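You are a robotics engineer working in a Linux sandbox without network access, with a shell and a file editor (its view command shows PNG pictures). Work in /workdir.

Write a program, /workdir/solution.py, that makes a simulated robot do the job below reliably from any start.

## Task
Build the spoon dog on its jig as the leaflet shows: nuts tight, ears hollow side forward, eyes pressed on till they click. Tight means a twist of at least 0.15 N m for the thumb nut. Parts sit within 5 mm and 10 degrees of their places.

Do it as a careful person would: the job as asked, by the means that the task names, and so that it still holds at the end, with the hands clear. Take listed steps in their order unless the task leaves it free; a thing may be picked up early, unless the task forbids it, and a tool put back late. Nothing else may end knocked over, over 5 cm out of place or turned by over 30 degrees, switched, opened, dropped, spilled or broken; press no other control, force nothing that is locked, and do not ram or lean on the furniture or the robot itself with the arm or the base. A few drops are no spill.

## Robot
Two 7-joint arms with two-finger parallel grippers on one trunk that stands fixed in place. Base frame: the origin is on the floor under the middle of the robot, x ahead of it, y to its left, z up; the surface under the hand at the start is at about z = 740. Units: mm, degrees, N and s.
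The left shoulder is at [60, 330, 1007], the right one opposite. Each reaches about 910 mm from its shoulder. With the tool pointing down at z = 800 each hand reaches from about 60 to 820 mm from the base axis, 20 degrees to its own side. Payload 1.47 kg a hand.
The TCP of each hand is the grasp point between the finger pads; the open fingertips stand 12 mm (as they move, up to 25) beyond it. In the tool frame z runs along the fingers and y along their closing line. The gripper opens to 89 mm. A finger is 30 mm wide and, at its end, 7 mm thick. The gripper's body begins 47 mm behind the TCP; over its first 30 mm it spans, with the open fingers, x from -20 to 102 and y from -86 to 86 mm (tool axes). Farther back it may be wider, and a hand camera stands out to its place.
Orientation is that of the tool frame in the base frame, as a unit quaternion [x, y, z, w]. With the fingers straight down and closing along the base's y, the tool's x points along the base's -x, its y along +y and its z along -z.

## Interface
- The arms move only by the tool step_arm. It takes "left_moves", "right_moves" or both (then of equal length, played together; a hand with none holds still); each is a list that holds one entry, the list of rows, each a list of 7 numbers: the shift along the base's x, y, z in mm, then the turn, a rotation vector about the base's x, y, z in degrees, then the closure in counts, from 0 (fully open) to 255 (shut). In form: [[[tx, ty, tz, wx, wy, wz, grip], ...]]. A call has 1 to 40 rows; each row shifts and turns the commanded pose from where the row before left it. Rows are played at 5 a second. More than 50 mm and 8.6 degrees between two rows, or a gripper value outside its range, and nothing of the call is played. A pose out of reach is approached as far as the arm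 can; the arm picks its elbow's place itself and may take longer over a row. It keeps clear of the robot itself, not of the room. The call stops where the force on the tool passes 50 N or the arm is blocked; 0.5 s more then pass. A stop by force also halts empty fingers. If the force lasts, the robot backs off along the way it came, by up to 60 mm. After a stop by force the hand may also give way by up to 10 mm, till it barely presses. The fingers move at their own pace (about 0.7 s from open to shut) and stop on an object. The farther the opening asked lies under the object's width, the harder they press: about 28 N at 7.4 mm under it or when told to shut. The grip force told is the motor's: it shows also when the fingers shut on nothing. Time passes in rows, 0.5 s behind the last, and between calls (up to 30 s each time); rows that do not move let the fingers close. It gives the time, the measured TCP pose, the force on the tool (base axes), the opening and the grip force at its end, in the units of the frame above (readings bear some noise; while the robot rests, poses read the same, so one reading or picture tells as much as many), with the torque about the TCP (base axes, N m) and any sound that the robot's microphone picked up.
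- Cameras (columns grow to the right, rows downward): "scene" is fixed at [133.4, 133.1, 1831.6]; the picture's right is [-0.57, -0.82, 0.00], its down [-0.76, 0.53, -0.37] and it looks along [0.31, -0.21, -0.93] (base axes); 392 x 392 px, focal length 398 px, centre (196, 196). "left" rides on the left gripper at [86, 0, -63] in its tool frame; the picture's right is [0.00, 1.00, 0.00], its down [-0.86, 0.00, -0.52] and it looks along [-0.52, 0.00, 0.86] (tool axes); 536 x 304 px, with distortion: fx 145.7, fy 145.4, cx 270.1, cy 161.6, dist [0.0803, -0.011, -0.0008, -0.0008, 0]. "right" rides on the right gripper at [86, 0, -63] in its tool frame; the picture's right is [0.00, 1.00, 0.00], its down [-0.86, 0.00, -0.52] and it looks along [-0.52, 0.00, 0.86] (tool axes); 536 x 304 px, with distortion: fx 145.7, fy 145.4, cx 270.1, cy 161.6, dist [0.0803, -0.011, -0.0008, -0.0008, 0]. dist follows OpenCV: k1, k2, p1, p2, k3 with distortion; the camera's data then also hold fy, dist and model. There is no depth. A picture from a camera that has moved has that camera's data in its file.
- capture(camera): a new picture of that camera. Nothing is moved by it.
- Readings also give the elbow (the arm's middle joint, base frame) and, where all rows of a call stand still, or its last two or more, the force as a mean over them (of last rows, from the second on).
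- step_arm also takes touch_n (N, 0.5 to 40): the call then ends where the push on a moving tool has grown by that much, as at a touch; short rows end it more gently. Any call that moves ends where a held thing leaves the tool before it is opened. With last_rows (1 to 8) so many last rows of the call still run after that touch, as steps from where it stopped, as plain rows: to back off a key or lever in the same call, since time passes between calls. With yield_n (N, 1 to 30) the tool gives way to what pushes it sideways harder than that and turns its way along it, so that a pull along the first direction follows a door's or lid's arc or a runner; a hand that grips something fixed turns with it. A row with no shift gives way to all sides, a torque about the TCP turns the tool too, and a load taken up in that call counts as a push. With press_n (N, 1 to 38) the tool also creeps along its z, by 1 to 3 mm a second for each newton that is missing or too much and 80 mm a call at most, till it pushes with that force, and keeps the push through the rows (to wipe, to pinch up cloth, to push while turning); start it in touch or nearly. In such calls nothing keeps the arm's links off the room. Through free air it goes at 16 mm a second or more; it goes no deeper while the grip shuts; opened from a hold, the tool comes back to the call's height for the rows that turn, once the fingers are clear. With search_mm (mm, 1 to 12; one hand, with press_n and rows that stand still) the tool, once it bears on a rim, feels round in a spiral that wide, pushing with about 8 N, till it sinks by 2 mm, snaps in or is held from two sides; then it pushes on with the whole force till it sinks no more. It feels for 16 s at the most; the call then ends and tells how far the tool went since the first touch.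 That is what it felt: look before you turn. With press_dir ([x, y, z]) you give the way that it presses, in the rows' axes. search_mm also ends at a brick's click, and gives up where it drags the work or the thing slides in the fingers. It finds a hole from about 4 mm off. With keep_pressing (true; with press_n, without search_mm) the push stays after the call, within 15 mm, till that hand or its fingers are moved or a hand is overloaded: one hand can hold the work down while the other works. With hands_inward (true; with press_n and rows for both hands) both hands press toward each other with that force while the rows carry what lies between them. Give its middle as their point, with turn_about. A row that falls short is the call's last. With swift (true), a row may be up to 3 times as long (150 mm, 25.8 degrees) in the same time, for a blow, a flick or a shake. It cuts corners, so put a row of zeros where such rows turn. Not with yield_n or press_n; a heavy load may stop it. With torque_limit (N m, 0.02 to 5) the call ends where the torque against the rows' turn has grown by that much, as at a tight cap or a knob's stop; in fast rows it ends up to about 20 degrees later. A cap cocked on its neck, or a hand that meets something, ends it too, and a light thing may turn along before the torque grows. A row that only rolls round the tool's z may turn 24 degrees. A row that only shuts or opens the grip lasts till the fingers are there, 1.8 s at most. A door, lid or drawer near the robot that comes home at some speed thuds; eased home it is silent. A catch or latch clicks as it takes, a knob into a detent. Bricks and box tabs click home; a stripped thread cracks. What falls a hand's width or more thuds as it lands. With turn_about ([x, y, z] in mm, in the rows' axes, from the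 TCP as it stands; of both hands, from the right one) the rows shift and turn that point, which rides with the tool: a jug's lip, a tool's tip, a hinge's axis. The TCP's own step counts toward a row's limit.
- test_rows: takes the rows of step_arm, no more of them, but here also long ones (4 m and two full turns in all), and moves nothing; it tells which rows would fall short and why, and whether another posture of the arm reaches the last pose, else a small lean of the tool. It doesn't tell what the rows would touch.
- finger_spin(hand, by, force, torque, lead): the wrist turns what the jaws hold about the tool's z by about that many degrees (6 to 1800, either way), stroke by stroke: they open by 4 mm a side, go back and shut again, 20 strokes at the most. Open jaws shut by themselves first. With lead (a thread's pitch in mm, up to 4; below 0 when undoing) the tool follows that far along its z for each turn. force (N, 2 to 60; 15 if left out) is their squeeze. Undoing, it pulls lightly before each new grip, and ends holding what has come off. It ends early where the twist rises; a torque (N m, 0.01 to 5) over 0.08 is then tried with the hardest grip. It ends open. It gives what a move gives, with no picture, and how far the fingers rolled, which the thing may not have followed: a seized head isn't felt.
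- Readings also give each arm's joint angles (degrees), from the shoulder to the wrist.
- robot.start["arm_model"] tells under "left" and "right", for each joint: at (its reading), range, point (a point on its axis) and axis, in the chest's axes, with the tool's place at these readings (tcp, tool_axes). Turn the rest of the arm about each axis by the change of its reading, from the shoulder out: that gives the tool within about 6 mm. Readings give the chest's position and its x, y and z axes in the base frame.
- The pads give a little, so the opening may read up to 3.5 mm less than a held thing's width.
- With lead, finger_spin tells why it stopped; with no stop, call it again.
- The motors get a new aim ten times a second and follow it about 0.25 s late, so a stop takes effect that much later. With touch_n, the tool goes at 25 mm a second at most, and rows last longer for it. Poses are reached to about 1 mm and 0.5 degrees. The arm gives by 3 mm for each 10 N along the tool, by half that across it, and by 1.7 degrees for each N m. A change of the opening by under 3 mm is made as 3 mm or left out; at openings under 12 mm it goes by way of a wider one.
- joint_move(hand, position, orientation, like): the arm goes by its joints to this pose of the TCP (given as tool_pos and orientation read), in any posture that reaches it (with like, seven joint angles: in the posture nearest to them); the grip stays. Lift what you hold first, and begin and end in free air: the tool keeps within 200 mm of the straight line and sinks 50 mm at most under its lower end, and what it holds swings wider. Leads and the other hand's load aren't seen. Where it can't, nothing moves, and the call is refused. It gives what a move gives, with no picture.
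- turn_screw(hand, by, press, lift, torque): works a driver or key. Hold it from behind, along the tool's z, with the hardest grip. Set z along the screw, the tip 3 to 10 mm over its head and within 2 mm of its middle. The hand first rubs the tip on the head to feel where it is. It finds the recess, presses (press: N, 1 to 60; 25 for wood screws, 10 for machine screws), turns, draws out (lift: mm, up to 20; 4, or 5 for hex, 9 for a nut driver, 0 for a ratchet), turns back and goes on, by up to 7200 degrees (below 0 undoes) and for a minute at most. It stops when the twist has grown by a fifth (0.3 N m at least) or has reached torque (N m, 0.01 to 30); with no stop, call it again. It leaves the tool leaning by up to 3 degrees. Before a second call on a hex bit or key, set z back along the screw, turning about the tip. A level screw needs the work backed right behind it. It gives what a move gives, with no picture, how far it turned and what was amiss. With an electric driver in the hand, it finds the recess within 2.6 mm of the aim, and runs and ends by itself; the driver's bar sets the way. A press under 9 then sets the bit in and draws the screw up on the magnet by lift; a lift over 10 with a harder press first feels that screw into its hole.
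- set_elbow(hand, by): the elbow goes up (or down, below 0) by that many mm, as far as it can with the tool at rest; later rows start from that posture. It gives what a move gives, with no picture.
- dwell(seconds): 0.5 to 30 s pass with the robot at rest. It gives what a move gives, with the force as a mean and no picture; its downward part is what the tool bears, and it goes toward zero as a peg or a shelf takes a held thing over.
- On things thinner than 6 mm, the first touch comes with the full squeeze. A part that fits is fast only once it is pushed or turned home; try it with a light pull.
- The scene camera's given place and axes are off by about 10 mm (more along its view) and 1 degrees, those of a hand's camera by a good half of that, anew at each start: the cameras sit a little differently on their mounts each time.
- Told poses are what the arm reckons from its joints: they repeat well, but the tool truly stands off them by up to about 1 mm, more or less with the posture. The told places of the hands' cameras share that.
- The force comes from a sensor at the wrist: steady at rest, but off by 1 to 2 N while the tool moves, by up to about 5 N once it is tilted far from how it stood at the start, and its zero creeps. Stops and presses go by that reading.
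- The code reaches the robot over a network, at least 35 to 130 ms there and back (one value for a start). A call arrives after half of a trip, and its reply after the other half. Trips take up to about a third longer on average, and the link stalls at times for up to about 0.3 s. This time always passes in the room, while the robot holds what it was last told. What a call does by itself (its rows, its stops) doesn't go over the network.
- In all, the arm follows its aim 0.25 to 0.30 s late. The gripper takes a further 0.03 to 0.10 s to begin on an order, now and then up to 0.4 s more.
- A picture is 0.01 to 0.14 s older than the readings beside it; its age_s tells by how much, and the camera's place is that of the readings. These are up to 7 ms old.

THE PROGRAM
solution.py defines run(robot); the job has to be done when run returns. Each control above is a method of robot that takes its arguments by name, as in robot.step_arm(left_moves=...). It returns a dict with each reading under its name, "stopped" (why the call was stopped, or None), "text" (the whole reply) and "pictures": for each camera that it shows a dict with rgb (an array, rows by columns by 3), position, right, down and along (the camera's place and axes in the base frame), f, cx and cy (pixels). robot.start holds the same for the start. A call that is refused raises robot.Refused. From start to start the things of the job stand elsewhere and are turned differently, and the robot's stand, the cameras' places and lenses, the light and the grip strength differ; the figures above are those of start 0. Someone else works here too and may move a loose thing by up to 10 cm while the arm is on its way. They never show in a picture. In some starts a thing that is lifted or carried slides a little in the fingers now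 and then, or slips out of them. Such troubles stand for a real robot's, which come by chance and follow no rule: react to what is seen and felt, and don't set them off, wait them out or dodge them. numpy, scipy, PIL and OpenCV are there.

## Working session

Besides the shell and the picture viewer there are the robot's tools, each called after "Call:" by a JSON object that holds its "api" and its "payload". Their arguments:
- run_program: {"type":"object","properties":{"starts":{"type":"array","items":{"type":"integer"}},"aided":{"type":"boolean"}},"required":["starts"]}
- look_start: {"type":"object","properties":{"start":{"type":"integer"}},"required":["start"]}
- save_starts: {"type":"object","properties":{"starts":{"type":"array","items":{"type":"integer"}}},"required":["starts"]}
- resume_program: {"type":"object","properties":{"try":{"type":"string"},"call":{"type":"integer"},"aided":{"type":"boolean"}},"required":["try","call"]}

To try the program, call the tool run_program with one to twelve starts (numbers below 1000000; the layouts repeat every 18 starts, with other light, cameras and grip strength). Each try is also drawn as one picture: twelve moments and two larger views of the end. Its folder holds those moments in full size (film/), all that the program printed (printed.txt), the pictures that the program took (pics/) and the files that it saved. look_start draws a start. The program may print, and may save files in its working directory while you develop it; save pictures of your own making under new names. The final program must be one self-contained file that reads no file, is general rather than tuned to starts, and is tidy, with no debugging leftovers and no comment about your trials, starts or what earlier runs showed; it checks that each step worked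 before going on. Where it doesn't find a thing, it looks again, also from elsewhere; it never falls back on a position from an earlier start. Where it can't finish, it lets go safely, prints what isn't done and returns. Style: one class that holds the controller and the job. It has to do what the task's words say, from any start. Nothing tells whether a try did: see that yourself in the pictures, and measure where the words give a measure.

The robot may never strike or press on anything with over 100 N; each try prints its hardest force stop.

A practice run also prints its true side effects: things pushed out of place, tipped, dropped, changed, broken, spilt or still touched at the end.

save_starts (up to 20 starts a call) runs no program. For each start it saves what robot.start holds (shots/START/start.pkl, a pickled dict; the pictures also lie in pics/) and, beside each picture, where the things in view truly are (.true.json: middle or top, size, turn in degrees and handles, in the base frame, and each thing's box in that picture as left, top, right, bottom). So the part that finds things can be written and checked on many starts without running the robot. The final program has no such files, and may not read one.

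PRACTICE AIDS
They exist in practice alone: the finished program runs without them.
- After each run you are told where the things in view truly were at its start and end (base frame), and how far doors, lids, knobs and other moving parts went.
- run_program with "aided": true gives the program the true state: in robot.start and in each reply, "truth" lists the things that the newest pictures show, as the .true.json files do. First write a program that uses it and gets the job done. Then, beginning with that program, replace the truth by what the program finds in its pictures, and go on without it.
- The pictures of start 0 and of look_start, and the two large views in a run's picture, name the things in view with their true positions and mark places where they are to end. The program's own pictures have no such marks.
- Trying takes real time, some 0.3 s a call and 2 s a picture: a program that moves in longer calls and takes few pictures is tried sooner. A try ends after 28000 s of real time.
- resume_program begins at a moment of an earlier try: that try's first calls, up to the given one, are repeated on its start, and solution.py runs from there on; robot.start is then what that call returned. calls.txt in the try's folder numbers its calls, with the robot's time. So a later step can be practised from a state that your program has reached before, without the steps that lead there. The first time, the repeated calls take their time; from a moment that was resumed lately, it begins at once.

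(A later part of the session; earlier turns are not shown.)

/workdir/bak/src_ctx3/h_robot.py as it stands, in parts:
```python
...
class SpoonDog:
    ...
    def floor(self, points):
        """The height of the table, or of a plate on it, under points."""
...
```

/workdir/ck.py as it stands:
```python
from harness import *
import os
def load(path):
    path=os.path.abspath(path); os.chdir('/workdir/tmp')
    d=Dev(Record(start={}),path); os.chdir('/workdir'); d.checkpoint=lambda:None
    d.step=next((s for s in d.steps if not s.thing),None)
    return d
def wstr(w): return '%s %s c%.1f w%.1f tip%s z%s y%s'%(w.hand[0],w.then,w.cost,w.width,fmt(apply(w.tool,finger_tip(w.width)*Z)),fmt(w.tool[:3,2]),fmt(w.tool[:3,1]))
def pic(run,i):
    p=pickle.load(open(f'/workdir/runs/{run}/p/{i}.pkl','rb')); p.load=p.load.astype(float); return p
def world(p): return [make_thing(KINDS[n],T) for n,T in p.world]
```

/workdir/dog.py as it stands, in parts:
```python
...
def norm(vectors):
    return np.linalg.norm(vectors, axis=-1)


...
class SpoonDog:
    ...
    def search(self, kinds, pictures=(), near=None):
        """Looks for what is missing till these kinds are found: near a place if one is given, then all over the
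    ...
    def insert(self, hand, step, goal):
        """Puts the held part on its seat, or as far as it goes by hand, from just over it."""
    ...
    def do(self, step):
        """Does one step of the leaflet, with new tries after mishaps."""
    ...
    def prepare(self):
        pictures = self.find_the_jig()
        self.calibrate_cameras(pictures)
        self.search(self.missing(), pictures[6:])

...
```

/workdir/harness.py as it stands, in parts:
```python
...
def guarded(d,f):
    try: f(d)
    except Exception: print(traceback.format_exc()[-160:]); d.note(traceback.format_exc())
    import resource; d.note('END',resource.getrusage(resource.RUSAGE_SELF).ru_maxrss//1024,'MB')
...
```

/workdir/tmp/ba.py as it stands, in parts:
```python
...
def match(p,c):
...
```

Call:
{"api": "run_program", "payload": {"starts": [18,28,30,32,34,35,39,47]}}

```text
start 18: the program ran to its end; ended at 2262 s after 912 calls; force stops 0; side effects: none; picture: runs/029_start18/film.png
truly, at the start (base frame, mm): spoon spine middle [432.0, 186.0, 759.0], turned 30.0 degrees; spoon tongue middle [475.0, 340.0, 768.0], turned -86.0 degrees; spoon skull middle [381.0, 321.0, 779.0], turned -86.0 degrees; right hind leg middle [489.0, -249.0, 791.0], turned -95.0 degrees; left hind leg middle [714.0, -357.0, 795.0], turned -82.0 degrees; right front leg middle [597.0, -240.0, 791.0], turned -97.0 degrees; left front leg middle [497.0, -359.0, 795.0], turned 66.0 degrees; spoon ear middle [400.0, -175.0, 780.0], turned -90.0 degrees; spoon ear middle [400.0, -225.0, 780.0], turned -90.0 degrees; spoon tail middle [400.0, -286.0, 793.0], turned -90.0 degrees; spacer ring middle [400.0, -330.0, 759.0], turned -90.0 degrees; spacer ring middle [400.0,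 -375.0, 759.0], turned -90.0 degrees; thumb nut middle [600.0, -164.0, 749.0], turned -92.0 degrees; thumb nut middle [282.0, -371.0, 749.0], turned 163.0 degrees; thumb nut middle [605.0, -383.0, 749.0], turned 87.0 degrees; bead eye middle [411.0, -98.0, 746.0], turned -42.0 degrees
truly, at the end (base frame, mm): spoon spine middle [520.0, 55.0, 869.0], turned -90.0 degrees; spoon tongue middle [520.0, 161.0, 884.0], turned -90.0 degrees; spoon skull middle [520.0, 145.0, 895.0], turned -90.0 degrees; right hind leg middle [541.0, -28.0, 803.0], turned -87.0 degrees; left hind leg middle [498.0, -29.0, 807.0], turned -89.0 degrees; right front leg middle [541.0, 85.0, 803.0], turned -89.0 degrees; left front leg middle [497.0, 84.0, 807.0], turned -88.0 degrees; spoon ear middle [504.0, 129.0, 922.0], turned -90.0 degrees; spoon ear middle [535.0, 129.0, 922.0], turned -90.0 degrees; spoon tail middle [521.0, -83.0, 886.0], turned -90.0 degrees; spacer ring middle [520.0, -47.0, 865.0], turned -74.0 degrees; spacer ring middle [520.0, 53.0, 865.0], turned 76.0 degrees; thumb nut middle [520.0, -47.0, 877.0], turned 102.0 degrees; thumb nut middle [520.0, 107.0, 907.0], turned 0.0 degrees; thumb nut middle [520.0, 53.0, 877.0], turned 177.0 degrees; bead eye middle [529.0, 155.0, 904.0], turned -141.0 degrees
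At the spine: the spine slipped out of the fingers.
At the left eye: the eye slipped out of the fingers.
The spoon dog is built.

start 28: the program ran to its end; ended at 1852 s after 766 calls; force stops 1, the hardest at 66 N; side effects: sd nut2 on the floor; picture: runs/029_start28/film.png
truly, at the start (base frame, mm): spoon spine middle [566.0, 208.0, 760.0], turned 20.0 degrees; spoon tongue middle [617.0, 531.0, 768.0], turned -94.0 degrees; spoon skull middle [521.0, 526.0, 779.0], turned -94.0 degrees; right hind leg middle [647.0, 37.0, 791.0], turned -2.0 degrees; left hind leg middle [895.0, -106.0, 795.0], turned 147.0 degrees; right front leg middle [767.0, -29.0, 791.0], turned -94.0 degrees; left front leg middle [722.0, -153.0, 795.0], turned -153.0 degrees; spoon ear middle [550.0, 25.0, 780.0], turned -90.0 degrees; spoon ear middle [550.0, -25.0, 780.0], turned -90.0 degrees; spoon tail middle [550.0, -86.0, 793.0], turned -90.0 degrees; spacer ring middle [550.0, -130.0, 759.0], turned -90.0 degrees; spacer ring middle [550.0, -175.0, 759.0], turned -90.0 degrees; thumb nut middle [447.0, -131.0, 749.0], turned 95.0 degrees; thumb nut middle [512.0, 21.0, 759.0], turned 5.0 degrees; thumb nut middle [449.0, 105.0, 749.0], turned 46.0 degrees; bead eye middle [426.0, -204.0, 746.0], turned -139.0 degrees
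truly, at the end (base frame, mm): spoon spine middle [669.0, 255.0, 869.0], turned -89.0 degrees; spoon tongue middle [668.0, 362.0, 884.0], turned -90.0 degrees; spoon skull middle [669.0, 345.0, 895.0], turned -90.0 degrees; right hind leg middle [691.0, 173.0, 803.0], turned -87.0 degrees; left hind leg middle [649.0, 172.0, 807.0], turned -92.0 degrees; right front leg middle [691.0, 285.0, 803.0], turned -91.0 degrees; left front leg middle [647.0, 285.0, 807.0], turned -89.0 degrees; spoon ear middle [550.0, 24.0, 780.0], turned -90.0 degrees; spoon ear middle [550.0, -26.0, 780.0], turned -90.0 degrees; spoon tail middle [671.0, 117.0, 886.0], turned -89.0 degrees; spacer ring middle [670.0, 153.0, 865.0], turned 135.0 degrees; thumb nut middle [670.0, 153.0, 877.0], turned 88.0 degrees; bead eye middle [426.0, -204.0, 746.0], turned -139.0 degrees; bead eye middle [627.0, -33.0, 746.0], turned -74.0 degrees; spoon board middle [618.0, 547.0, 768.0], turned -94.0 degrees
At the spine: the right hand didn't get where it was sent: stopped in row 3 (right hand): the force on the tool passed its limit at 66 N (the readings are from after the stop); the commanded pose is now the measured one.
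At the spine: the spine slipped out of the fingers.
At the spine: no clear way for the right hand.
At the neck nut: the nut slipped out of the fingers.
At the neck nut: no nut is to be seen.
At the neck nut: no nut is to be seen.
At the neck nut: no nut is to be seen.
Stopped: the neck nut can't be mounted: no nut is to be seen.
Not done: neck nut, left eye, right eye, left ear, right ear.

start 30: the program ran to its end; ended at 2105 s after 841 calls; force stops 0; side effects: none; picture: runs/029_start30/film.png
truly, at the start (base frame, mm): spoon spine middle [575.0, 285.0, 756.0], turned 87.0 degrees; spoon tongue middle [391.0, 385.0, 768.0], turned -87.0 degrees; spoon skull middle [297.0, 367.0, 779.0], turned -87.0 degrees; right hind leg middle [437.0, -202.0, 791.0], turned -95.0 degrees; left hind leg middle [715.0, -278.0, 795.0], turned -6.0 degrees; right front leg middle [535.0, -128.0, 791.0], turned -126.0 degrees; left front leg middle [476.0, -322.0, 795.0], turned -128.0 degrees; spoon ear middle [353.0, -140.0, 780.0], turned -89.0 degrees; spoon ear middle [354.0, -190.0, 780.0], turned -89.0 degrees; spoon tail middle [355.0, -251.0, 793.0], turned -89.0 degrees; spacer ring middle [356.0, -295.0, 759.0], turned -89.0 degrees; spacer ring middle [357.0, -340.0, 759.0], turned -89.0 degrees; thumb nut middle [380.0, 30.0, 749.0], turned -49.0 degrees; thumb nut middle [390.0, -34.0, 749.0], turned -129.0 degrees; thumb nut middle [245.0, -171.0, 749.0], turned -116.0 degrees; bead eye middle [439.0, -133.0, 746.0], turned 132.0 degrees
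truly, at the end (base frame, mm): spoon spine middle [470.0, 104.0, 869.0], turned -90.0 degrees; spoon tongue middle [472.0, 211.0, 884.0], turned -93.0 degrees; spoon skull middle [472.0, 195.0, 895.0], turned -94.0 degrees; right hind leg middle [491.0, 22.0, 803.0], turned -87.0 degrees; left hind leg middle [448.0, 21.0, 807.0], turned -89.0 degrees; right front leg middle [491.0, 135.0, 803.0], turned -89.0 degrees; left front leg middle [447.0, 134.0, 807.0], turned -89.0 degrees; spoon ear middle [487.0, 177.0, 922.0], turned -94.0 degrees; spoon ear middle [455.0, 180.0, 922.0], turned -94.0 degrees; spoon tail middle [471.0, -33.0, 886.0], turned -90.0 degrees; spacer ring middle [470.0, 3.0, 865.0], turned 16.0 degrees; spacer ring middle [470.0, 103.0, 865.0], turned -104.0 degrees; thumb nut middle [470.0, 103.0, 877.0], turned -97.0 degrees; thumb nut middle [469.0, 157.0, 907.0], turned -21.0 degrees; thumb nut middle [470.0, 3.0, 877.0], turned -52.0 degrees; bead eye middle [481.0, 204.0, 904.0], turned -94.0 degrees
At the hip nut: the fingers didn't close on the nut.
The spoon dog is built.

start 32: the program ran to its end; ended at 2134 s after 854 calls; force stops 0; side effects: none; picture: runs/029_start32/film.png
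truly, at the start (base frame, mm): spoon spine middle [642.0, 465.0, 756.0], turned 83.0 degrees; spoon tongue middle [444.0, 425.0, 768.0], turned -88.0 degrees; spoon skull middle [349.0, 410.0, 779.0], turned -88.0 degrees; right hind leg middle [344.0, 106.0, 791.0], turned -27.0 degrees; left hind leg middle [618.0, -223.0, 795.0], turned -79.0 degrees; right front leg middle [544.0, -85.0, 791.0], turned 140.0 degrees; left front leg middle [494.0, -259.0, 795.0], turned -82.0 degrees; spoon ear middle [406.0, -70.0, 780.0], turned -94.0 degrees; spoon ear middle [402.0, -120.0, 780.0], turned -94.0 degrees; spoon tail middle [399.0, -181.0, 793.0], turned -94.0 degrees; spacer ring middle [396.0, -225.0, 759.0], turned -94.0 degrees; spacer ring middle [393.0, -270.0, 759.0], turned -94.0 degrees; thumb nut middle [386.0, -314.0, 749.0], turned -7.0 degrees; thumb nut middle [382.0, 239.0, 749.0], turned 97.0 degrees; thumb nut middle [267.0, -226.0, 749.0], turned 169.0 degrees; bead eye middle [369.0, -188.0, 756.0], turned -149.0 degrees
truly, at the end (base frame, mm): spoon spine middle [521.0, 154.0, 869.0], turned -91.0 degrees; spoon tongue middle [522.0, 261.0, 884.0], turned -91.0 degrees; spoon skull middle [522.0, 245.0, 895.0], turned -91.0 degrees; right hind leg middle [540.0, 72.0, 803.0], turned -88.0 degrees; left hind leg middle [498.0, 71.0, 807.0], turned -90.0 degrees; right front leg middle [543.0, 184.0, 803.0], turned -91.0 degrees; left front leg middle [497.0, 183.0, 807.0], turned -87.0 degrees; spoon ear middle [506.0, 230.0, 922.0], turned -94.0 degrees; spoon ear middle [537.0, 229.0, 922.0], turned -91.0 degrees; spoon tail middle [519.0, 16.0, 886.0], turned -91.0 degrees; spacer ring middle [520.0, 53.0, 865.0], turned -38.0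 degrees; spacer ring middle [520.0, 153.0, 865.0], turned 92.0 degrees; thumb nut middle [520.0, 53.0, 877.0], turned -170.0 degrees; thumb nut middle [521.0, 153.0, 877.0], turned 66.0 degrees; thumb nut middle [521.0, 207.0, 907.0], turned 88.0 degrees; bead eye middle [530.0, 255.0, 904.0], turned -116.0 degrees
At the tongue: the tongue slipped out of the fingers.
The spoon dog is built.

start 34: the program ran to its end; ended at 2104 s after 826 calls; force stops 0; side effects: none; picture: runs/029_start34/film.png
truly, at the start (base frame, mm): spoon spine middle [553.0, 503.0, 787.0], turned -47.0 degrees; spoon tongue middle [403.0, 442.0, 768.0], turned -89.0 degrees; spoon skull middle [308.0, 428.0, 779.0], turned -89.0 degrees; right hind leg middle [434.0, -145.0, 791.0], turned -87.0 degrees; left hind leg middle [665.0, -207.0, 795.0], turned 130.0 degrees; right front leg middle [555.0, -17.0, 791.0], turned -93.0 degrees; left front leg middle [522.0, -170.0, 795.0], turned 72.0 degrees; spoon ear middle [351.0, -65.0, 780.0], turned -91.0 degrees; spoon ear middle [350.0, -115.0, 780.0], turned -91.0 degrees; spoon tail middle [349.0, -176.0, 793.0], turned -91.0 degrees; spacer ring middle [348.0, -220.0, 759.0], turned -91.0 degrees; spacer ring middle [347.0, -265.0, 759.0], turned -91.0 degrees; thumb nut middle [444.0, 148.0, 761.0], turned 116.0 degrees; thumb nut middle [301.0, 51.0, 749.0], turned -8.0 degrees; thumb nut middle [250.0, 0.0, 749.0], turned -78.0 degrees; bead eye middle [364.0, 103.0, 746.0], turned 136.0 degrees
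truly, at the end (base frame, mm): spoon spine middle [470.0, 154.0, 869.0], turned -90.0 degrees; spoon tongue middle [471.0, 261.0, 884.0], turned -91.0 degrees; spoon skull middle [472.0, 245.0, 895.0], turned -92.0 degrees; right hind leg middle [490.0, 72.0, 803.0], turned -88.0 degrees; left hind leg middle [447.0, 70.0, 807.0], turned -88.0 degrees; right front leg middle [492.0, 184.0, 803.0], turned -90.0 degrees; left front leg middle [448.0, 184.0, 807.0], turned -89.0 degrees; spoon ear middle [487.0, 229.0, 922.0], turned -90.0 degrees; spoon ear middle [456.0, 230.0, 922.0], turned -88.0 degrees; spoon tail middle [469.0, 17.0, 886.0], turned -90.0 degrees; spacer ring middle [469.0, 53.0, 865.0], turned -73.0 degrees; spacer ring middle [471.0, 153.0, 865.0], turned -88.0 degrees; thumb nut middle [471.0, 207.0, 907.0], turned 67.0 degrees; thumb nut middle [470.0, 53.0, 877.0], turned 20.0 degrees; thumb nut middle [470.0, 153.0, 877.0], turned -19.0 degrees; bead eye middle [481.0, 254.0, 904.0], turned -153.0 degrees
At the neck nut: the neck nut's thread hasn't caught.
At the right eye: the eye isn't where it was.
The spoon dog is built.

start 35: the program ran to its end; ended at 3392 s after 1390 calls; force stops 0; side effects: none; picture: runs/029_start35/film.png
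truly, at the start (base frame, mm): spoon spine middle [353.0, 248.0, 759.0], turned 107.0 degrees; spoon tongue middle [439.0, 489.0, 768.0], turned -87.0 degrees; spoon skull middle [345.0, 471.0, 779.0], turned -87.0 degrees; right hind leg middle [433.0, -45.0, 791.0], turned -96.0 degrees; left hind leg middle [689.0, -146.0, 795.0], turned -117.0 degrees; right front leg middle [537.0, -16.0, 791.0], turned -56.0 degrees; left front leg middle [475.0, -226.0, 795.0], turned 95.0 degrees; spoon ear middle [337.0, -11.0, 780.0], turned -91.0 degrees; spoon ear middle [336.0, -61.0, 780.0], turned -91.0 degrees; spoon tail middle [334.0, -122.0, 793.0], turned -91.0 degrees; spacer ring middle [333.0, -166.0, 759.0], turned -91.0 degrees; spacer ring middle [332.0, -211.0, 759.0], turned -91.0 degrees; thumb nut middle [283.0, -64.0, 759.0], turned -156.0 degrees; thumb nut middle [314.0, 84.0, 749.0], turned 54.0 degrees; thumb nut middle [540.0, -119.0, 749.0], turned 48.0 degrees; bead eye middle [259.0, 17.0, 756.0], turned -20.0 degrees
truly, at the end (base frame, mm): spoon spine middle [470.0, 205.0, 869.0], turned -90.0 degrees; spoon tongue middle [469.0, 312.0, 884.0], turned -90.0 degrees; spoon skull middle [470.0, 295.0, 895.0], turned -90.0 degrees; right hind leg middle [492.0, 120.0, 803.0], turned -93.0 degrees; left hind leg middle [448.0, 121.0, 807.0], turned -89.0 degrees; right front leg middle [493.0, 234.0, 803.0], turned -93.0 degrees; left front leg middle [448.0, 235.0, 807.0], turned -91.0 degrees; spoon ear middle [455.0, 280.0, 922.0], turned -89.0 degrees; spoon ear middle [486.0, 279.0, 922.0], turned -90.0 degrees; spoon tail middle [469.0, 67.0, 886.0], turned -90.0 degrees; spacer ring middle [470.0, 103.0, 865.0], turned 106.0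 degrees; thumb nut middle [470.0, 257.0, 907.0], turned -53.0 degrees; thumb nut middle [470.0, 103.0, 877.0], turned -34.0 degrees; thumb nut middle [470.0, 203.0, 877.0], turned 43.0 degrees; bead eye middle [462.0, 305.0, 904.0], turned -92.0 degrees; bead eye middle [479.0, 305.0, 904.0], turned -73.0 degrees
At the spine: the spine slipped out of the fingers.
At the tongue: the tongue slipped out of the fingers.
At the right eye: there is no way to bring the eye to its place.
At the right eye: the eye was put down.
At the right eye: the eye slipped out of the fingers.
At the right eye: the fingers didn't close on the eye.
At the right eye: the fingers met something at the eye.
At the right eye: the eye was put down.
The spoon dog is built.

start 39: the program ran to its end; ended at 1776 s after 726 calls; force stops 0; side effects: none; picture: runs/029_start39/film.png
truly, at the start (base frame, mm): spoon spine middle [576.0, 86.0, 791.0], turned 150.0 degrees; spoon tongue middle [573.0, 370.0, 768.0], turned -91.0 degrees; spoon skull middle [478.0, 360.0, 779.0], turned -91.0 degrees; right hind leg middle [641.0, -92.0, 791.0], turned -144.0 degrees; left hind leg middle [819.0, -302.0, 795.0], turned -69.0 degrees; right front leg middle [714.0, -229.0, 791.0], turned 1.0 degrees; left front leg middle [606.0, -304.0, 795.0], turned 111.0 degrees; spoon ear middle [500.0, -125.0, 780.0], turned -90.0 degrees; spoon ear middle [500.0, -175.0, 780.0], turned -90.0 degrees; spoon tail middle [500.0, -236.0, 793.0], turned -90.0 degrees; spacer ring middle [500.0, -280.0, 759.0], turned -90.0 degrees; spacer ring middle [500.0, -325.0, 759.0], turned -90.0 degrees; thumb nut middle [451.0, -218.0, 759.0], turned -3.0 degrees; thumb nut middle [490.0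, -53.0, 749.0], turned 90.0 degrees; thumb nut middle [617.0, -186.0, 749.0], turned 114.0 degrees; bead eye middle [451.0, -23.0, 746.0], turned -142.0 degrees
truly, at the end (base frame, mm): spoon spine middle [620.0, 105.0, 869.0], turned -90.0 degrees; spoon tongue middle [621.0, 212.0, 884.0], turned -91.0 degrees; spoon skull middle [620.0, 195.0, 895.0], turned -91.0 degrees; right hind leg middle [641.0, 22.0, 803.0], turned -87.0 degrees; left hind leg middle [598.0, 20.0, 807.0], turned -87.0 degrees; right front leg middle [643.0, 135.0, 803.0], turned -91.0 degrees; left front leg middle [599.0, 135.0, 807.0], turned -91.0 degrees; spoon ear middle [635.0, 179.0, 922.0], turned -91.0 degrees; spoon ear middle [604.0, 180.0, 922.0], turned -90.0 degrees; spoon tail middle [621.0, -33.0, 886.0], turned -90.0 degrees; spacer ring middle [620.0, 3.0, 865.0], turned 124.0 degrees; spacer ring middle [620.0, 103.0, 865.0], turned -61.0 degrees; thumb nut middle [620.0, 157.0, 907.0], turned -111.0 degrees; thumb nut middle [620.0, 103.0, 877.0], turned 149.0 degrees; thumb nut middle [620.0, 3.0, 877.0], turned -71.0 degrees; bead eye middle [629.0, 205.0, 904.0], turned -67.0 degrees
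At the hip nut: the fingers didn't close on the nut.
The spoon dog is built.

start 47: the program ran to its end; ended at 1995 s after 786 calls; force stops 0; side effects: none; picture: runs/029_start47/film.png
truly, at the start (base frame, mm): spoon spine middle [490.0, 339.0, 789.0], turned 107.0 degrees; spoon tongue middle [393.0, 384.0, 768.0], turned -92.0 degrees; spoon skull middle [297.0, 375.0, 779.0], turned -92.0 degrees; right hind leg middle [493.0, -212.0, 791.0], turned -102.0 degrees; left hind leg middle [649.0, -236.0, 795.0], turned 155.0 degrees; right front leg middle [298.0, 135.0, 791.0], turned -32.0 degrees; left front leg middle [628.0, -353.0, 795.0], turned 9.0 degrees; spoon ear middle [352.0, -142.0, 780.0], turned -88.0 degrees; spoon ear middle [354.0, -192.0, 780.0], turned -88.0 degrees; spoon tail middle [357.0, -253.0, 793.0], turned -88.0 degrees; spacer ring middle [358.0, -297.0, 759.0], turned -88.0 degrees; spacer ring middle [360.0, -342.0, 759.0], turned -88.0 degrees; thumb nut middle [282.0, 33.0, 749.0], turned 109.0 degrees; thumb nut middle [498.0, -61.0, 751.0], turned -131.0 degrees; thumb nut middle [228.0, -217.0, 749.0], turned 122.0 degrees; bead eye middle [269.0, -84.0, 746.0], turned -2.0 degrees
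truly, at the end (base frame, mm): spoon spine middle [470.0, 104.0, 869.0], turned -90.0 degrees; spoon tongue middle [469.0, 211.0, 884.0], turned -89.0 degrees; spoon skull middle [470.0, 194.0, 895.0], turned -89.0 degrees; right hind leg middle [494.0, 18.0, 803.0], turned -97.0 degrees; left hind leg middle [448.0, 20.0, 807.0], turned -89.0 degrees; right front leg middle [491.0, 135.0, 803.0], turned -89.0 degrees; left front leg middle [448.0, 134.0, 807.0], turned -89.0 degrees; spoon ear middle [486.0, 180.0, 922.0], turned -85.0 degrees; spoon ear middle [455.0, 179.0, 922.0], turned -86.0 degrees; spoon tail middle [470.0, -34.0, 886.0], turned -90.0 degrees; spacer ring middle [470.0, 3.0, 865.0], turned -75.0 degrees; spacer ring middle [470.0, 102.0, 865.0], turned 0.0 degrees; thumb nut middle [470.0, 103.0, 877.0], turned -101.0 degrees; thumb nut middle [470.0, 157.0, 907.0], turned -140.0 degrees; thumb nut middle [470.0, 3.0, 877.0], turned -55.0 degrees; bead eye middle [478.0, 204.0, 904.0], turned -150.0 degrees
At the hip nut: the hip nut's thread hasn't caught.
The spoon dog is built.
```

```bash
cd /workdir; cp -r src bak/src_ctx9b; cp solution.py bak/solution_029.py
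ls runs/029_start28; head -c 1500 runs/029_start28/calls.txt; grep -n "66 N\|left the tool" runs/029_start28/calls.txt | cut -c1-300; ls runs/029_start28/pics | head -5; ls runs/029_start28/film
```

```text
calls.txt
film
film.png
pics
printed.txt
solution.py
1 2.8 s step_arm
2 4.3 s set_elbow
3 5.1 s step_arm
4 6.4 s step_arm
5 6.5 s capture
6 8.1 s step_arm
7 8.2 s capture
8 10.0 s step_arm
9 11.1 s set_elbow
10 12.2 s step_arm
11 12.3 s capture
12 14.5 s step_arm
13 18.1 s step_arm
14 18.2 s capture
15 19.8 s step_arm
16 19.9 s capture
17 21.6 s step_arm
18 21.7 s capture
19 26.2 s step_arm
20 26.3 s capture
21 27.5 s step_arm
22 29.8 s step_arm
23 29.9 s capture
24 31.2 s step_arm
25 34.6 s step_arm
26 34.7 s capture
27 36.2 s step_arm
28 39.3 s step_arm
29 39.4 s capture
30 45.0 s step_arm
31 46.4 s set_elbow
32 48.1 s step_arm
33 51.2 s step_arm
34 51.3 s capture
35 52.5 s step_arm
36 54.8 s step_arm
37 54.9 s capture
38 55.9 s step_arm
39 59.4 s step_arm
40 59.5 s capture
41 61.0 s step_arm
42 64.3 s step_arm
43 65.5 s set_elbow
44 66.8 s step_arm
45 66.8 s capture
46 70.9 s step_arm
47 72.2 s set_elbow
48 73.4 s step_arm
49 73.5 s capture
50 76.8 s step_arm
51 77.0 s capture
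52 80.1 s step_arm
53 80.2 s capture
54 82.7 s step_arm
55 82.7 s capture
56 84.6 s step_arm
57 84.7 s capture
58 89.0 s step_arm
59 89.1 s capture
60 91.2 s step_arm
61 92.4 s set_elbow
62 93.6 s step_arm
63 93.7 s capture
64 96.4 s step_arm
65 96.5 s capture
66 99.9 s step_arm
67 104.4 s step_arm
68 104.5 s capture
69 106.6 s step_arm
70 106.7 s capture
71 108.8 s step_arm
72 108.9 s capture
73 111.0 s step_arm
74 111.1 s capture
75 135.0 s step_arm
76 137.9 s step_arm
77 138.0 s capture
78 140.4 s step_arm
79 140.5 s capture
80 142.6 s step_arm
81 1000_left.json
000_left.png
000_right.json
000_right.png
000_scene.json
00_0s.png
01_45s.png
02_96s.png
03_163s.png
04_274s.png
05_391s.png
06_611s.png
07_842s.png
08_1090s.png
09_1312s.png
10_1618s.png
11_1852s.png
```

```bash
cd /workdir; sed -n 75,135p runs/029_start28/calls.txt | awk '{printf "%s@%s:%s ", $1,$2,substr($4,1,4)}'; echo; ls runs/029_start28/pics | sed -n 1,8p; ls runs/029_start28/pics | wc -l; cat runs/029_start28/pics/030_*.json | head -c 700; grep -n "def " dev.py ck.py
```

```text
75@135.0:step 76@137.9:step 77@138.0:capt 78@140.4:step 79@140.5:capt 80@142.6:step 81@142.7:capt 82@144.0:step 83@146.2:step 84@147.5:step 85@150.0:step 86@153.6:step 87@157.3:step 88@158.3:step 89@163.1:step 90@167.2:step 91@167.3:capt 92@170.0:step 93@170.1:capt 94@173.2:step 95@173.3:capt 96@175.6:step 97@175.7:capt 98@187.3:step 99@187.4:capt 100@193.9:step 101@194.0:capt 102@198.2:step 103@198.3:capt 104@209.8:step 105@210.8:step 106@215.9:step 107@216.0:capt 108@218.3:step 109@218.3:capt 110@220.4:step 111@220.5:capt 112@221.8:step 113@224.8:step 114@225.9:step 115@228.4:step 116@242.1:step 117@242.2:capt 118@244.4:step 119@248.6:step 120@248.7:capt 121@251.3:step 122@251.4:capt 123@254.2:step 124@256.5:step 125@256.6:capt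 126@260.9:step 127@261.0:capt 128@265.1:step 129@265.2:capt 130@268.2:step 131@269.6:step 132@274.3:step 133@274.4:capt 134@276.7:step 135@276.8:capt 
000_left.json
000_left.png
000_right.json
000_right.png
000_scene.json
000_scene.png
006_left.json
006_left.png
518
dev.py:5:def B(mesh,T=np.eye(4),name=''):
dev.py:8:def load(run,hand=None,mounts=None):
dev.py:15:def gam(im,g=.65): return np.clip(255*(im/255.)**g,0,255).astype(np.uint8)
dev.py:16:def save(name,im): cv2.imwrite(name,np.ascontiguousarray(im[:,:,::-1]))
dev.py:17:def grid(ims,n):
dev.py:21:def show(pic,bodies,at=None,half=None,px=340,label='',others=(),dots=True,spacing=None):
dev.py:38:def pfit(pics,make,x,sig,rounds=4,widths=(1.5,1,.8,.6,.6),reach=4,others=lambda p:(),use=None,x0=None,slack=0):
dev.py:49:        def spots(bodies):
dev.py:73:def T6(x,k): return twist(np.array([x[k+str(i)] for i in range(6)])*[1,1,1,np.pi/180,np.pi/180,np.pi/180])
dev.py:74:def add6(x,sig,k,s,v=[0]*6):
dev.py:76:def get6(x,k): return np.array([x[k+str(i)] for i in range(6)])
dev.py:77:def deg6(T): return untwist(T)*[1,1,1,57.3,57.3,57.3]
dev.py:78:def pr(x,skip=()): print({k:round(float(v),2) for k,v in x.items() if not any(k.startswith(s) for s in skip)})
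dev.py:79:def pics(run,tag=None):
dev.py:82:def TR(s,name,k=0):
dev.py:85:def ortho(pic,T,half,px=340,label=''):
dev.py:93:def tri(P,at,half,px,clicks,frame=np.eye(4)):
ck.py:3:def load(path):
ck.py:8:def wstr(w): return '%s %s c%.1f w%.1f tip%s z%s y%s'%(w.hand[0],w.then,w.cost,w.width,fmt(apply(w.tool,finger_tip(w.width)*Z)),fmt(w.tool[:3,2]),fmt(w.tool[:3,1]))
ck.py:9:def pic(run,i):
ck.py:11:def world(p): return [make_thing(KINDS[n],T) for n,T in p.world]cat: 'runs/029_start28/pics/030_*.json': No such file or directory
```

```bash
cd /workdir; ls runs/029_start28/pics | grep png | sed -n 25,50p | tr '\n' ' '; cat > tmp/v1.py <<'E'
import sys,glob,cv2,numpy as np,json
run=sys.argv[1]; ims=[]
for n in sys.argv[2:]:
    f=glob.glob(f'/workdir/runs/{run}/pics/{int(n):03d}_*.png')[0]; im=cv2.imread(f)
    im=np.clip(255*(im/255.)**.7,0,255).astype(np.uint8); j=json.load(open(f[:-4]+'.json'))
    cv2.putText(im,f.split('/')[-1],(5,14),0,.5,(0,255,255)); ims.append(im); print(f.split('/')[-1],np.round(j['position']),np.round(j['along'],2))
while len(ims)%2: ims.append(0*ims[0])
cv2.imwrite('/workdir/tmp/v.png',np.vstack([np.hstack(ims[i:i+2]) for i in range(0,len(ims),2)]))
E
```

```text
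079_left.png 083_right.png 085_right.png 087_right.png 090_right.png 094_right.png 096_right.png 099_right.png 111_left.png 113_left.png 116_left.png 118_left.png 121_left.png 123_left.png 126_left.png 131_right.png 133_right.png 135_right.png 143_right.png 146_left.png 148_left.png 152_right.png 154_left.png 156_left.png 161_left.png 163_left.png 
```

```bash
cd /workdir; cat > tmp/v1.py <<'E'
import sys,glob,cv2,numpy as np,json
run=sys.argv[1]; ims=[]
caps=[int(l.split()[0]) for l in open(f'/workdir/runs/{run}/calls.txt') if 'capture' in l]
fs=sorted([f for f in glob.glob(f'/workdir/runs/{run}/pics/*.png') if '/000_' not in f],key=lambda f:int(f.split('/')[-1].split('_')[0]))
print(len(caps),len(fs))
for n in sys.argv[2:]:
    f=fs[caps.index(int(n))]; im=cv2.imread(f)
    im=np.clip(255*(im/255.)**.7,0,255).astype(np.uint8); j=json.load(open(f[:-4]+'.json'))
    cv2.putText(im,n+' '+f.split('/')[-1],(5,14),0,.5,(0,255,255)); ims.append(im); print(n,f.split('/')[-1],np.round(j['position']),np.round(j['along'],2))
while len(ims)%2: ims.append(0*ims[0])
cv2.imwrite('/workdir/tmp/v.png',np.vstack([np.hstack(ims[i:i+2]) for i in range(0,len(ims),2)]))
E
python3 tmp/v1.py 029_start28 77 81 91 93 95 97
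```

```text
256 256
77 094_right.png [614. 175. 892.] [-0.36  0.09 -0.93]
81 099_right.png [650. 238. 889.] [-0.36  0.09 -0.93]
91 111_left.png [400.  80. 959.] [ 0.52 -0.   -0.85]
93 113_left.png [516. 143. 948.] [ 0.6   0.16 -0.78]
95 116_left.png [555. 287. 952.] [ 0.08 -0.13 -0.99]
97 118_left.png [423. 297. 951.] [ 0.08 -0.14 -0.99]
```

View /workdir/tmp/v.png

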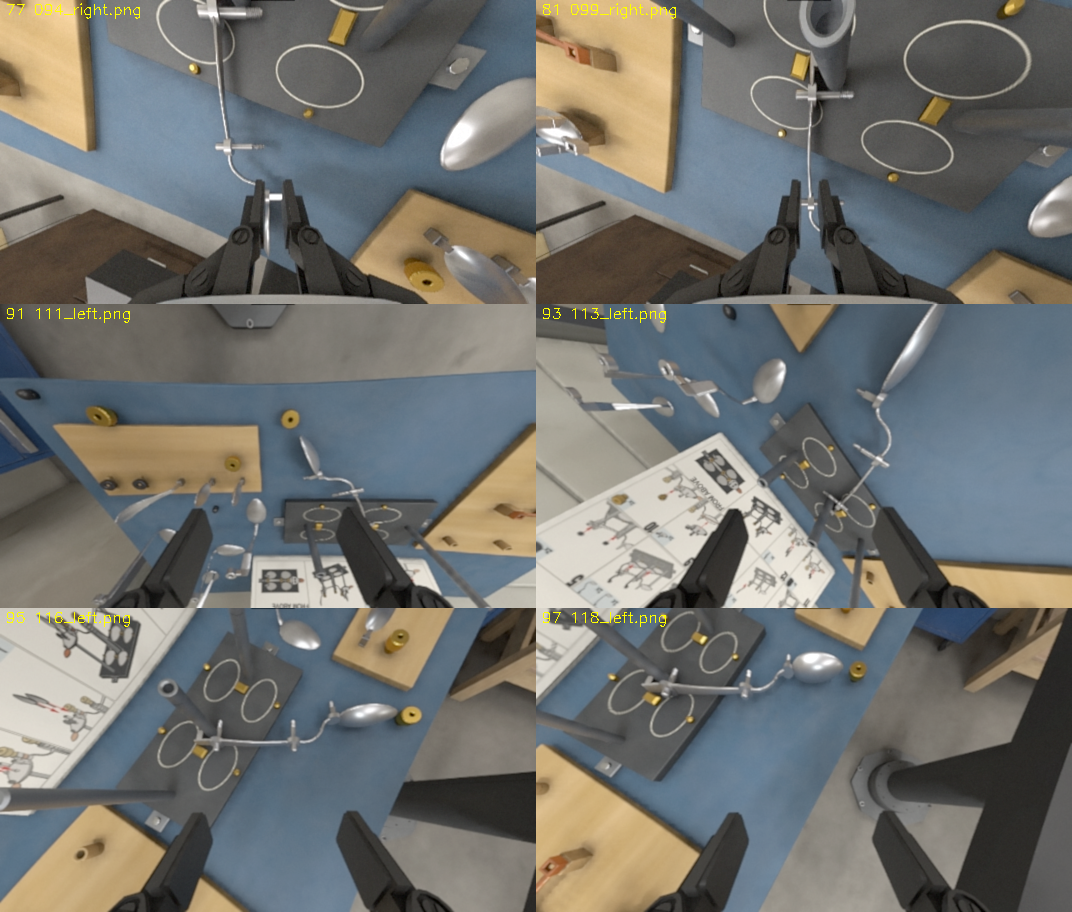

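```bash
cd /workdir; sed -n 625,700p runs/029_start28/calls.txt | awk '{printf "%s@%s:%s ", $1,$2,substr($4,1,4)}'; grep -n finger_spin runs/029_start28/calls.txt | tr '\n' ' '
```

```text
625@1537.4:capt 626@1548.8:step 627@1556.9:step 628@1557.0:capt 629@1558.3:step 630@1558.4:capt 631@1565.9:step 632@1566.0:capt 633@1567.3:step 634@1567.4:capt 635@1572.0:step 636@1572.1:capt 637@1573.4:step 638@1573.5:capt 639@1586.9:step 640@1587.0:capt 641@1588.3:step 642@1588.4:capt 643@1596.0:step 644@1596.0:capt 645@1597.3:step 646@1597.4:capt 647@1602.1:step 648@1602.2:capt 649@1603.5:step 650@1603.6:capt 651@1615.6:step 652@1615.7:capt 653@1618.2:step 654@1618.3:capt 655@1620.3:step 656@1620.4:capt 657@1622.9:step 658@1623.0:capt 659@1627.7:step 660@1627.8:capt 661@1629.9:step 662@1630.0:capt 663@1632.3:step 664@1632.4:capt 665@1635.1:step 666@1635.2:capt 667@1637.3:step 668@1637.4:capt 669@1639.5:step 670@1639.6:capt 671@1641.7:step 672@1641.8:capt 673@1643.5:step 674@1643.6:capt 675@1647.0:step 676@1653.1:step 677@1653.2:capt 678@1655.0:step 679@1655.1:capt 680@1657.4:step 681@1657.5:capt 682@1659.6:step 683@1659.7:capt 684@1678.0:step 685@1681.8:step 686@1681.9:capt 687@1684.3:step 688@1684.4:capt 689@1686.8:step 690@1686.9:capt 691@1689.9:step 692@1690.0:capt 693@1696.3:step 694@1696.4:capt 695@1698.5:step 696@1698.6:capt 697@1700.7:step 698@1700.8:capt 699@1702.9:step 700@1703.0:capt 435:435 958.2 s finger_spin 436:436 1034.4 s finger_spin 474:474 1168.5 s finger_spin 475:475 1242.4 s finger_spin 476:476 1265.5 s finger_spin 
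```

```bash
cd /workdir; sed -n 555,626p runs/029_start28/calls.txt | awk '{printf "%s@%s:%s ", $1,$2,substr($4,1,4)}'; cat > tmp/v2.py <<'E'
import sys,glob,numpy as np,json
run=sys.argv[1]
caps=[int(l.split()[0]) for l in open(f'/workdir/runs/{run}/calls.txt') if 'capture' in l]
fs=sorted([f for f in glob.glob(f'/workdir/runs/{run}/pics/*.png') if '/000_' not in f],key=lambda f:int(f.split('/')[-1].split('_')[0]))
for n,f in zip(caps,fs):
    if int(sys.argv[2])<=n<=int(sys.argv[3]):
        j=json.load(open(f[:-4]+'.json')); print(n,f.split('_')[-1][0],np.round(j['position']).astype(int),end='; ')
E
echo; python3 tmp/v2.py 029_start28 560 615
```

```text
555@1413.6:step 556@1415.0:step 557@1416.0:step 558@1417.8:step 559@1423.5:step 560@1423.5:capt 561@1426.0:step 562@1426.1:capt 563@1428.1:step 564@1428.2:capt 565@1434.5:step 566@1434.6:capt 567@1441.7:step 568@1441.8:capt 569@1447.0:step 570@1450.4:step 571@1451.8:step 572@1455.2:step 573@1457.4:step 574@1458.4:step 575@1460.3:step 576@1461.9:step 577@1462.0:capt 578@1464.2:step 579@1464.3:capt 580@1465.8:step 581@1471.1:step 582@1471.2:capt 583@1473.6:step 584@1473.7:capt 585@1475.8:step 586@1475.9:capt 587@1477.1:step 588@1478.6:step 589@1479.6:step 590@1481.2:step 591@1486.6:step 592@1487.6:step 593@1490.5:step 594@1490.6:capt 595@1492.7:step 596@1492.8:capt 597@1494.6:step 598@1494.7:capt 599@1497.2:step 600@1497.3:capt 601@1504.1:step 602@1504.2:capt 603@1506.5:step 604@1506.6:capt 605@1508.7:step 606@1508.8:capt 607@1511.3:step 608@1511.4:capt 609@1513.9:step 610@1514.0:capt 611@1516.1:step 612@1516.2:capt 613@1518.3:step 614@1518.3:capt 615@1520.2:step 616@1520.3:capt 617@1524.8:step 618@1530.3:step 619@1530.4:capt 620@1532.3:step 621@1532.3:capt 622@1535.3:step 623@1535.4:capt 624@1537.3:step 625@1537.4:capt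 626@1548.8:step 
560 l [ 714  342 1042]; 562 l [ 625  344 1042]; 564 l [ 669  394 1016]; 566 r [ 576  185 1026]; 568 r [ 779  111 1055]; 577 l [ 717  342 1013]; 579 l [ 625  342 1014]; 582 l [430  50 881]; 584 l [507  97 881]; 586 l [493  31 856]; 594 l [420 212 937]; 596 l [530 267 939]; 598 l [548 351 939]; 600 l [420 351 937]; 602 l [419 569 975]; 604 l [594 543 963]; 606 l [763 524 966]; 608 l [563 353 964]; 610 l [405 344 962]; 612 l [382 193 962]; 614 l [382   4 962]; 
```

```bash
cd /workdir; cat stat.py; grep -h -m3 "left the tool" runs/028_start2*/calls.log | cut -c1-700 | head -3; ls -d runs/0*/ | sed 's/_start.*//' | uniq -c | tail -14 | tr '\n' ' '
```

```text
import sys,glob,re,numpy as np
for f in sorted(sum([glob.glob(f'runs/{r}_start*/log.txt') for r in sys.argv[1:]],[])):
    out=[];way=None
    for l in open(f):
        m=re.match(r'\[(\d+) t(\d+)[^\]]*\] (.*)',l)
        if not m: continue
        n,t,x=m.groups()
        if x.startswith('way '): way=re.match(r'way (.*) (left|right) (mount|pass|set down) .* width (\S+)',x)
        if x.startswith('closed'): out.append(''.join(w[0] for w in way[1].split()) .upper() if 'leg' in way[1] else way[1][:3]); out[-1]+=':'+x.split()[1][:-1]
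        if x.startswith('in hand'):
            v=re.findall(r'\[([^\]]*)\]',x); a,b=[np.array(k.split(),float) for k in v]
            if np.linalg.norm(a)>1.5 or np.linalg.norm(b)>4.5: out[-1]+='<%s|%s>'%(v[0],v[1])
        if 'slipped' in x and x.startswith('TROUBLE'): out[-1]+='!SLIP'
        elif x.startswith('TROUBLE') and not out[-1].endswith('?'): out[-1]+='?'
    print(f.split('/')[1],' '.join(out))
90 step_arm {} "clock: 166.9\nleft_tool_pos: [497.4, 139.0, 920.8]\nleft_orientation: [0.706, -0.683, -0.184, 0.04]\nleft_ft_force: [-0.2, 0.6, 0.1]\nleft_ft_torque: [-0.07, -0.03, 0.01]\nleft_finger_gap: 0.0\nleft_gripper_force: 22.7\nleft_joint angles: [30.1, 21.5, -6.3, 94.9, -0.6, 85.2, -64.1]\nleft_elbow: [198.2, 257.1, 1259.8]\nright_tool_pos: [352.5, -466.4, 1088.0]\nright_orientation: [-0.649, 0.76, -0.001, 0.001]\nright_ft_force: [0.1, -0.2, -0.3]\nright_ft_torque: [0.03, 0.01, -0.01]\nright_finger_gap: 88.4\nright_gripper_force: 0.1\nright_joint angles: [-12.8, -30.6, -8.9, 125.0, -4.5, 85.2, 78.9]\nright_elbow: [-43.9, -314.9, 1285.9]\nleft joints allow a turn about the tool's z o
271 step_arm {} "clock: 553.1\nleft_tool_pos: [353.7, 466.7, 1087.3]\nleft_orientation: [0.691, 0.722, 0.0, -0.002]\nleft_ft_force: [0.3, 0.0, 0.7]\nleft_ft_torque: [-0.02, 0.04, 0.0]\nleft_finger_gap: 59.9\nleft_gripper_force: 0.0\nleft_joint angles: [-14.7, -30.1, -7.4, 124.9, -4.0, 85.1, 71.8]\nleft_elbow: [-40.1, 311.1, 1286.9]\nright_tool_pos: [573.5, -9.8, 988.5]\nright_orientation: [0.985, 0.113, 0.13, -0.004]\nright_ft_force: [1.4, -1.0, -0.3]\nright_ft_torque: [0.12, 0.19, 0.05]\nright_finger_gap: 0.0\nright_gripper_force: 22.6\nright_joint angles: [35.4, 15.4, -1.6, 98.1, -7.5, 53.2, 24.6]\nright_elbow: [166.0, -256.9, 1275.2]\nright joints allow a turn about the tool's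 z of: [160.
335 step_arm {} "clock: 720.8\nleft_tool_pos: [457.4, 26.1, 798.0]\nleft_orientation: [0.866, 0.499, 0.003, -0.002]\nleft_ft_force: [0.0, -0.2, 0.4]\nleft_ft_torque: [0.02, 0.01, 0.0]\nleft_finger_gap: 0.0\nleft_gripper_force: 21.9\nleft_joint angles: [53.2, 20.9, -16.1, 121.1, 8.3, 39.1, 91.5]\nleft_elbow: [163.1, 217.1, 1262.9]\nright_tool_pos: [352.5, -466.6, 1087.8]\nright_orientation: [0.889, -0.457, -0.001, 0.0]\nright_ft_force: [0.7, -0.3, 0.7]\nright_ft_torque: [0.03, 0.11, 0.02]\nright_finger_gap: 25.6\nright_gripper_force: 0.0\nright_joint angles: [1.7, -32.3, -19.3, 124.7, -10.2, 86.3, 40.3]\nright_elbow: [-54.1, -351.1, 1281.1]\nleft joints allow a turn about the tool's z of: [31
      1 runs/016       1 runs/017       1 runs/018       1 runs/019       3 runs/020       6 runs/021       6 runs/022       1 runs/023       6 runs/024       1 runs/025       1 runs/026       1 runs/027       8 runs/028       8 runs/029 
```

```bash
cd /workdir; cat > tmp/s2.py <<'E'
import sys,glob,re,numpy as np
for f in sorted(sum([glob.glob(f'runs/{r}_start*/log.txt') for r in sys.argv[1:]],[])):
    calls={int(l.split()[0]):l for l in open(f.replace('log.txt','calls.log'))}
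    L=[re.match(r'\[(\d+) t(\d+)[^\]]*\] (.*)',l) for l in open(f)]; L=[(int(m[1]),int(m[2]),m[3]) for m in L if m]
    for i,(n,t,x) in enumerate(L):
        if x.startswith('way '): way=re.match(r'way (.*) (left|right) ',x)
        if x.startswith('closed'): t0,n0=t,n
        if x.startswith('TROUBLE') and 'slipped' in x:
            name=re.search(r'the (.*) slipped',x)[1]
            def pos(n,h): return np.array(eval(re.search(h+r'_tool_pos: (\[[^\]]*\])',calls[n])[1]))
            h=[h for h in('left','right') if float(re.search(h+r'_finger_gap: ([\d.]+)',calls[n])[1])<0.8]; h=way[2] if way[2] in h else h[0]
            p=pos(n,h); q=None
            for n2,t2,y in L[i+1:i+14]:
                m=re.search(r'\('+name+r' [\d.]+ \[([^\]]*)\]',y) if y.startswith('found') else None
                if m: q=np.array(m[1].split(),float); break
            print(f.split('/')[1],name,'z-740',round(p[2]-740),'at',p[:2].round(),'went',None if q is None else (q-p)[:2].round(),None if q is None else round(np.linalg.norm((q-p)[:2])))
E
python3 tmp/s2.py 021 022 024 028
```

```text
021_start0 right front leg z-740 196 at [515.  50.] went [23. -4.] 24
021_start1 spine z-740 298 at [509. 284.] went [30. -5.] 30
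021_start1 right hind leg z-740 276 at [ 720. -241.] went None None
021_start10 left front leg z-740 125 at [587. 209.] went [46. 44.] 64
021_start10 left front leg z-740 158 at [641. 224.] went [-11.  40.] 42
021_start10 left front leg z-740 177 at [663. 196.] went [-17.  69.] 71
021_start5 left hind leg z-740 163 at [ 532. -340.] went [-45.  14.] 47Traceback (most recent call last):
  File "/workdir/tmp/s2.py", line 11, in <module>
    h=[h for h in('left','right') if float(re.search(h+r'_finger_gap: ([\d.]+)',calls[n])[1])<0.8]; h=way[2] if way[2] in h else h[0]
                                                                                                                                 ~^^^
IndexError: list index out of range
```

```bash
cd /workdir; sed -i 's/h=way\[2\] if way\[2\] in h else h\[0\]/h=way[2] if way[2] in h or not h else h[0]/' tmp/s2.py; python3 tmp/s2.py 021 022 024 028 | tail -n +8
```

```text
021_start5 left hind leg z-740 73 at [ 407. -319.] went [  7. 197.] 198
021_start9 spine z-740 202 at [546. -42.] went [76.  2.] 76
022_start1 right hind leg z-740 166 at [ 720. -219.] went None None
022_start10 spine z-740 174 at [661. 174.] went [75. 80.] 109
022_start4 spine z-740 178 at [586. 226.] went [-104.  -37.] 110
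022_start4 right hind leg z-740 236 at [ 565. -101.] went [-37. -13.] 39
024_start1 left front leg z-740 148 at [ 514. -231.] went [-11.  44.] 45
024_start14 eye z-740 304 at [468. 189.] went [-31.  60.] 68
024_start4 right hind leg z-740 138 at [ 564. -107.] went [-25.  12.] 28
024_start4 spacer z-740 172 at [646.   9.] went [  9. -29.] 30
024_start4 nut z-740 158 at [527. 143.] went [ 6. -6.] 9
024_start5 left hind leg z-740 186 at [578. -39.] went [-44. -42.] 61
028_start21 spine z-740 181 at [497. 139.] went None None
028_start24 spacer z-740 249 at [574. -10.] went [ -53. -107.] 120
028_start24 spacer z-740 58 at [458.  26.] went [ 3. 10.] 10
028_start25 skull z-740 153 at [421. 405.] went [-38.  32.] 50
028_start25 skull z-740 153 at [419. 377.] went [-18.  52.] 55
028_start25 nut z-740 190 at [461. 126.] went [-47.  67.] 82
028_start25 nut z-740 180 at [451. 102.] went [ -9. -16.] 18
028_start26 ear z-740 149 at [440. -38.] went [-16. -50.] 52
028_start26 ear z-740 215 at [438.  39.] went [17. 63.] 66
028_start29 right front leg z-740 236 at [324.  82.] went [ 67. -59.] 89
028_start29 left hind leg z-740 179 at [ 562. -260.] went [ 27. -20.] 34
028_start29 nut z-740 191 at [466. -47.] went [  8. -26.] 27
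028_start33 right hind leg z-740 362 at [556. -12.] went [ -12. -235.] 235
```

```bash
cd /workdir; ./rs; cat > solution.py <<'E'
import sys
sys.path.insert(0,'/workdir')
def run(robot):
    from harness import Dev,guarded
    def f(d):
        d.prepare(); d.do(d.steps[0])
    guarded(Dev(robot,None),f)
E
```

```text
(no output)
```

Call:
{"api": "run_program", "payload": {"starts": [28], "aided": true}}

```text
start 28: the program ran to its end; ended at 249 s after 137 calls; force stops 0; side effects: none; picture: runs/030_start28/film.png
truly, at the start (base frame, mm): spoon spine middle [566.0, 208.0, 760.0], turned 20.0 degrees; spoon tongue middle [617.0, 531.0, 768.0], turned -94.0 degrees; spoon skull middle [521.0, 526.0, 779.0], turned -94.0 degrees; right hind leg middle [647.0, 37.0, 791.0], turned -2.0 degrees; left hind leg middle [895.0, -106.0, 795.0], turned 147.0 degrees; right front leg middle [767.0, -29.0, 791.0], turned -94.0 degrees; left front leg middle [722.0, -153.0, 795.0], turned -153.0 degrees; spoon ear middle [550.0, 25.0, 780.0], turned -90.0 degrees; spoon ear middle [550.0, -25.0, 780.0], turned -90.0 degrees; spoon tail middle [550.0, -86.0, 793.0], turned -90.0 degrees; spacer ring middle [550.0, -130.0, 759.0], turned -90.0 degrees; spacer ring middle [550.0, -175.0, 759.0], turned -90.0 degrees; thumb nut middle [447.0, -131.0, 749.0], turned 95.0 degrees; thumb nut middle [512.0, 21.0, 759.0], turned 5.0 degrees; thumb nut middle [449.0, 105.0, 749.0], turned 46.0 degrees; bead eye middle [426.0, -204.0, 746.0], turned -139.0 degrees
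truly, at the end (base frame, mm): spoon spine middle [670.0, 255.0, 869.0], turned -90.0 degrees; spoon tongue middle [617.0, 531.0, 768.0], turned -94.0 degrees; spoon skull middle [521.0, 526.0, 779.0], turned -94.0 degrees; right hind leg middle [647.0, 37.0, 791.0], turned -2.0 degrees; left hind leg middle [895.0, -106.0, 795.0], turned 147.0 degrees; right front leg middle [767.0, -29.0, 791.0], turned -94.0 degrees; left front leg middle [722.0, -153.0, 795.0], turned -153.0 degrees; spoon ear middle [550.0, 25.0, 780.0], turned -90.0 degrees; spoon ear middle [550.0, -25.0, 780.0], turned -90.0 degrees; spoon tail middle [550.0, -86.0, 793.0], turned -90.0 degrees; spacer ring middle [550.0, -130.0, 759.0], turned -90.0 degrees; spacer ring middle [550.0, -175.0, 759.0], turned -90.0 degrees; thumb nut middle [447.0, -131.0, 749.0], turned 95.0 degrees; thumb nut middle [512.0, 21.0, 759.0], turned 5.0 degrees; thumb nut middle [449.0, 105.0, 749.0], turned 46.0 degrees; bead eye middle [426.0, -204.0, 746.0], turned -139.0 degrees
```

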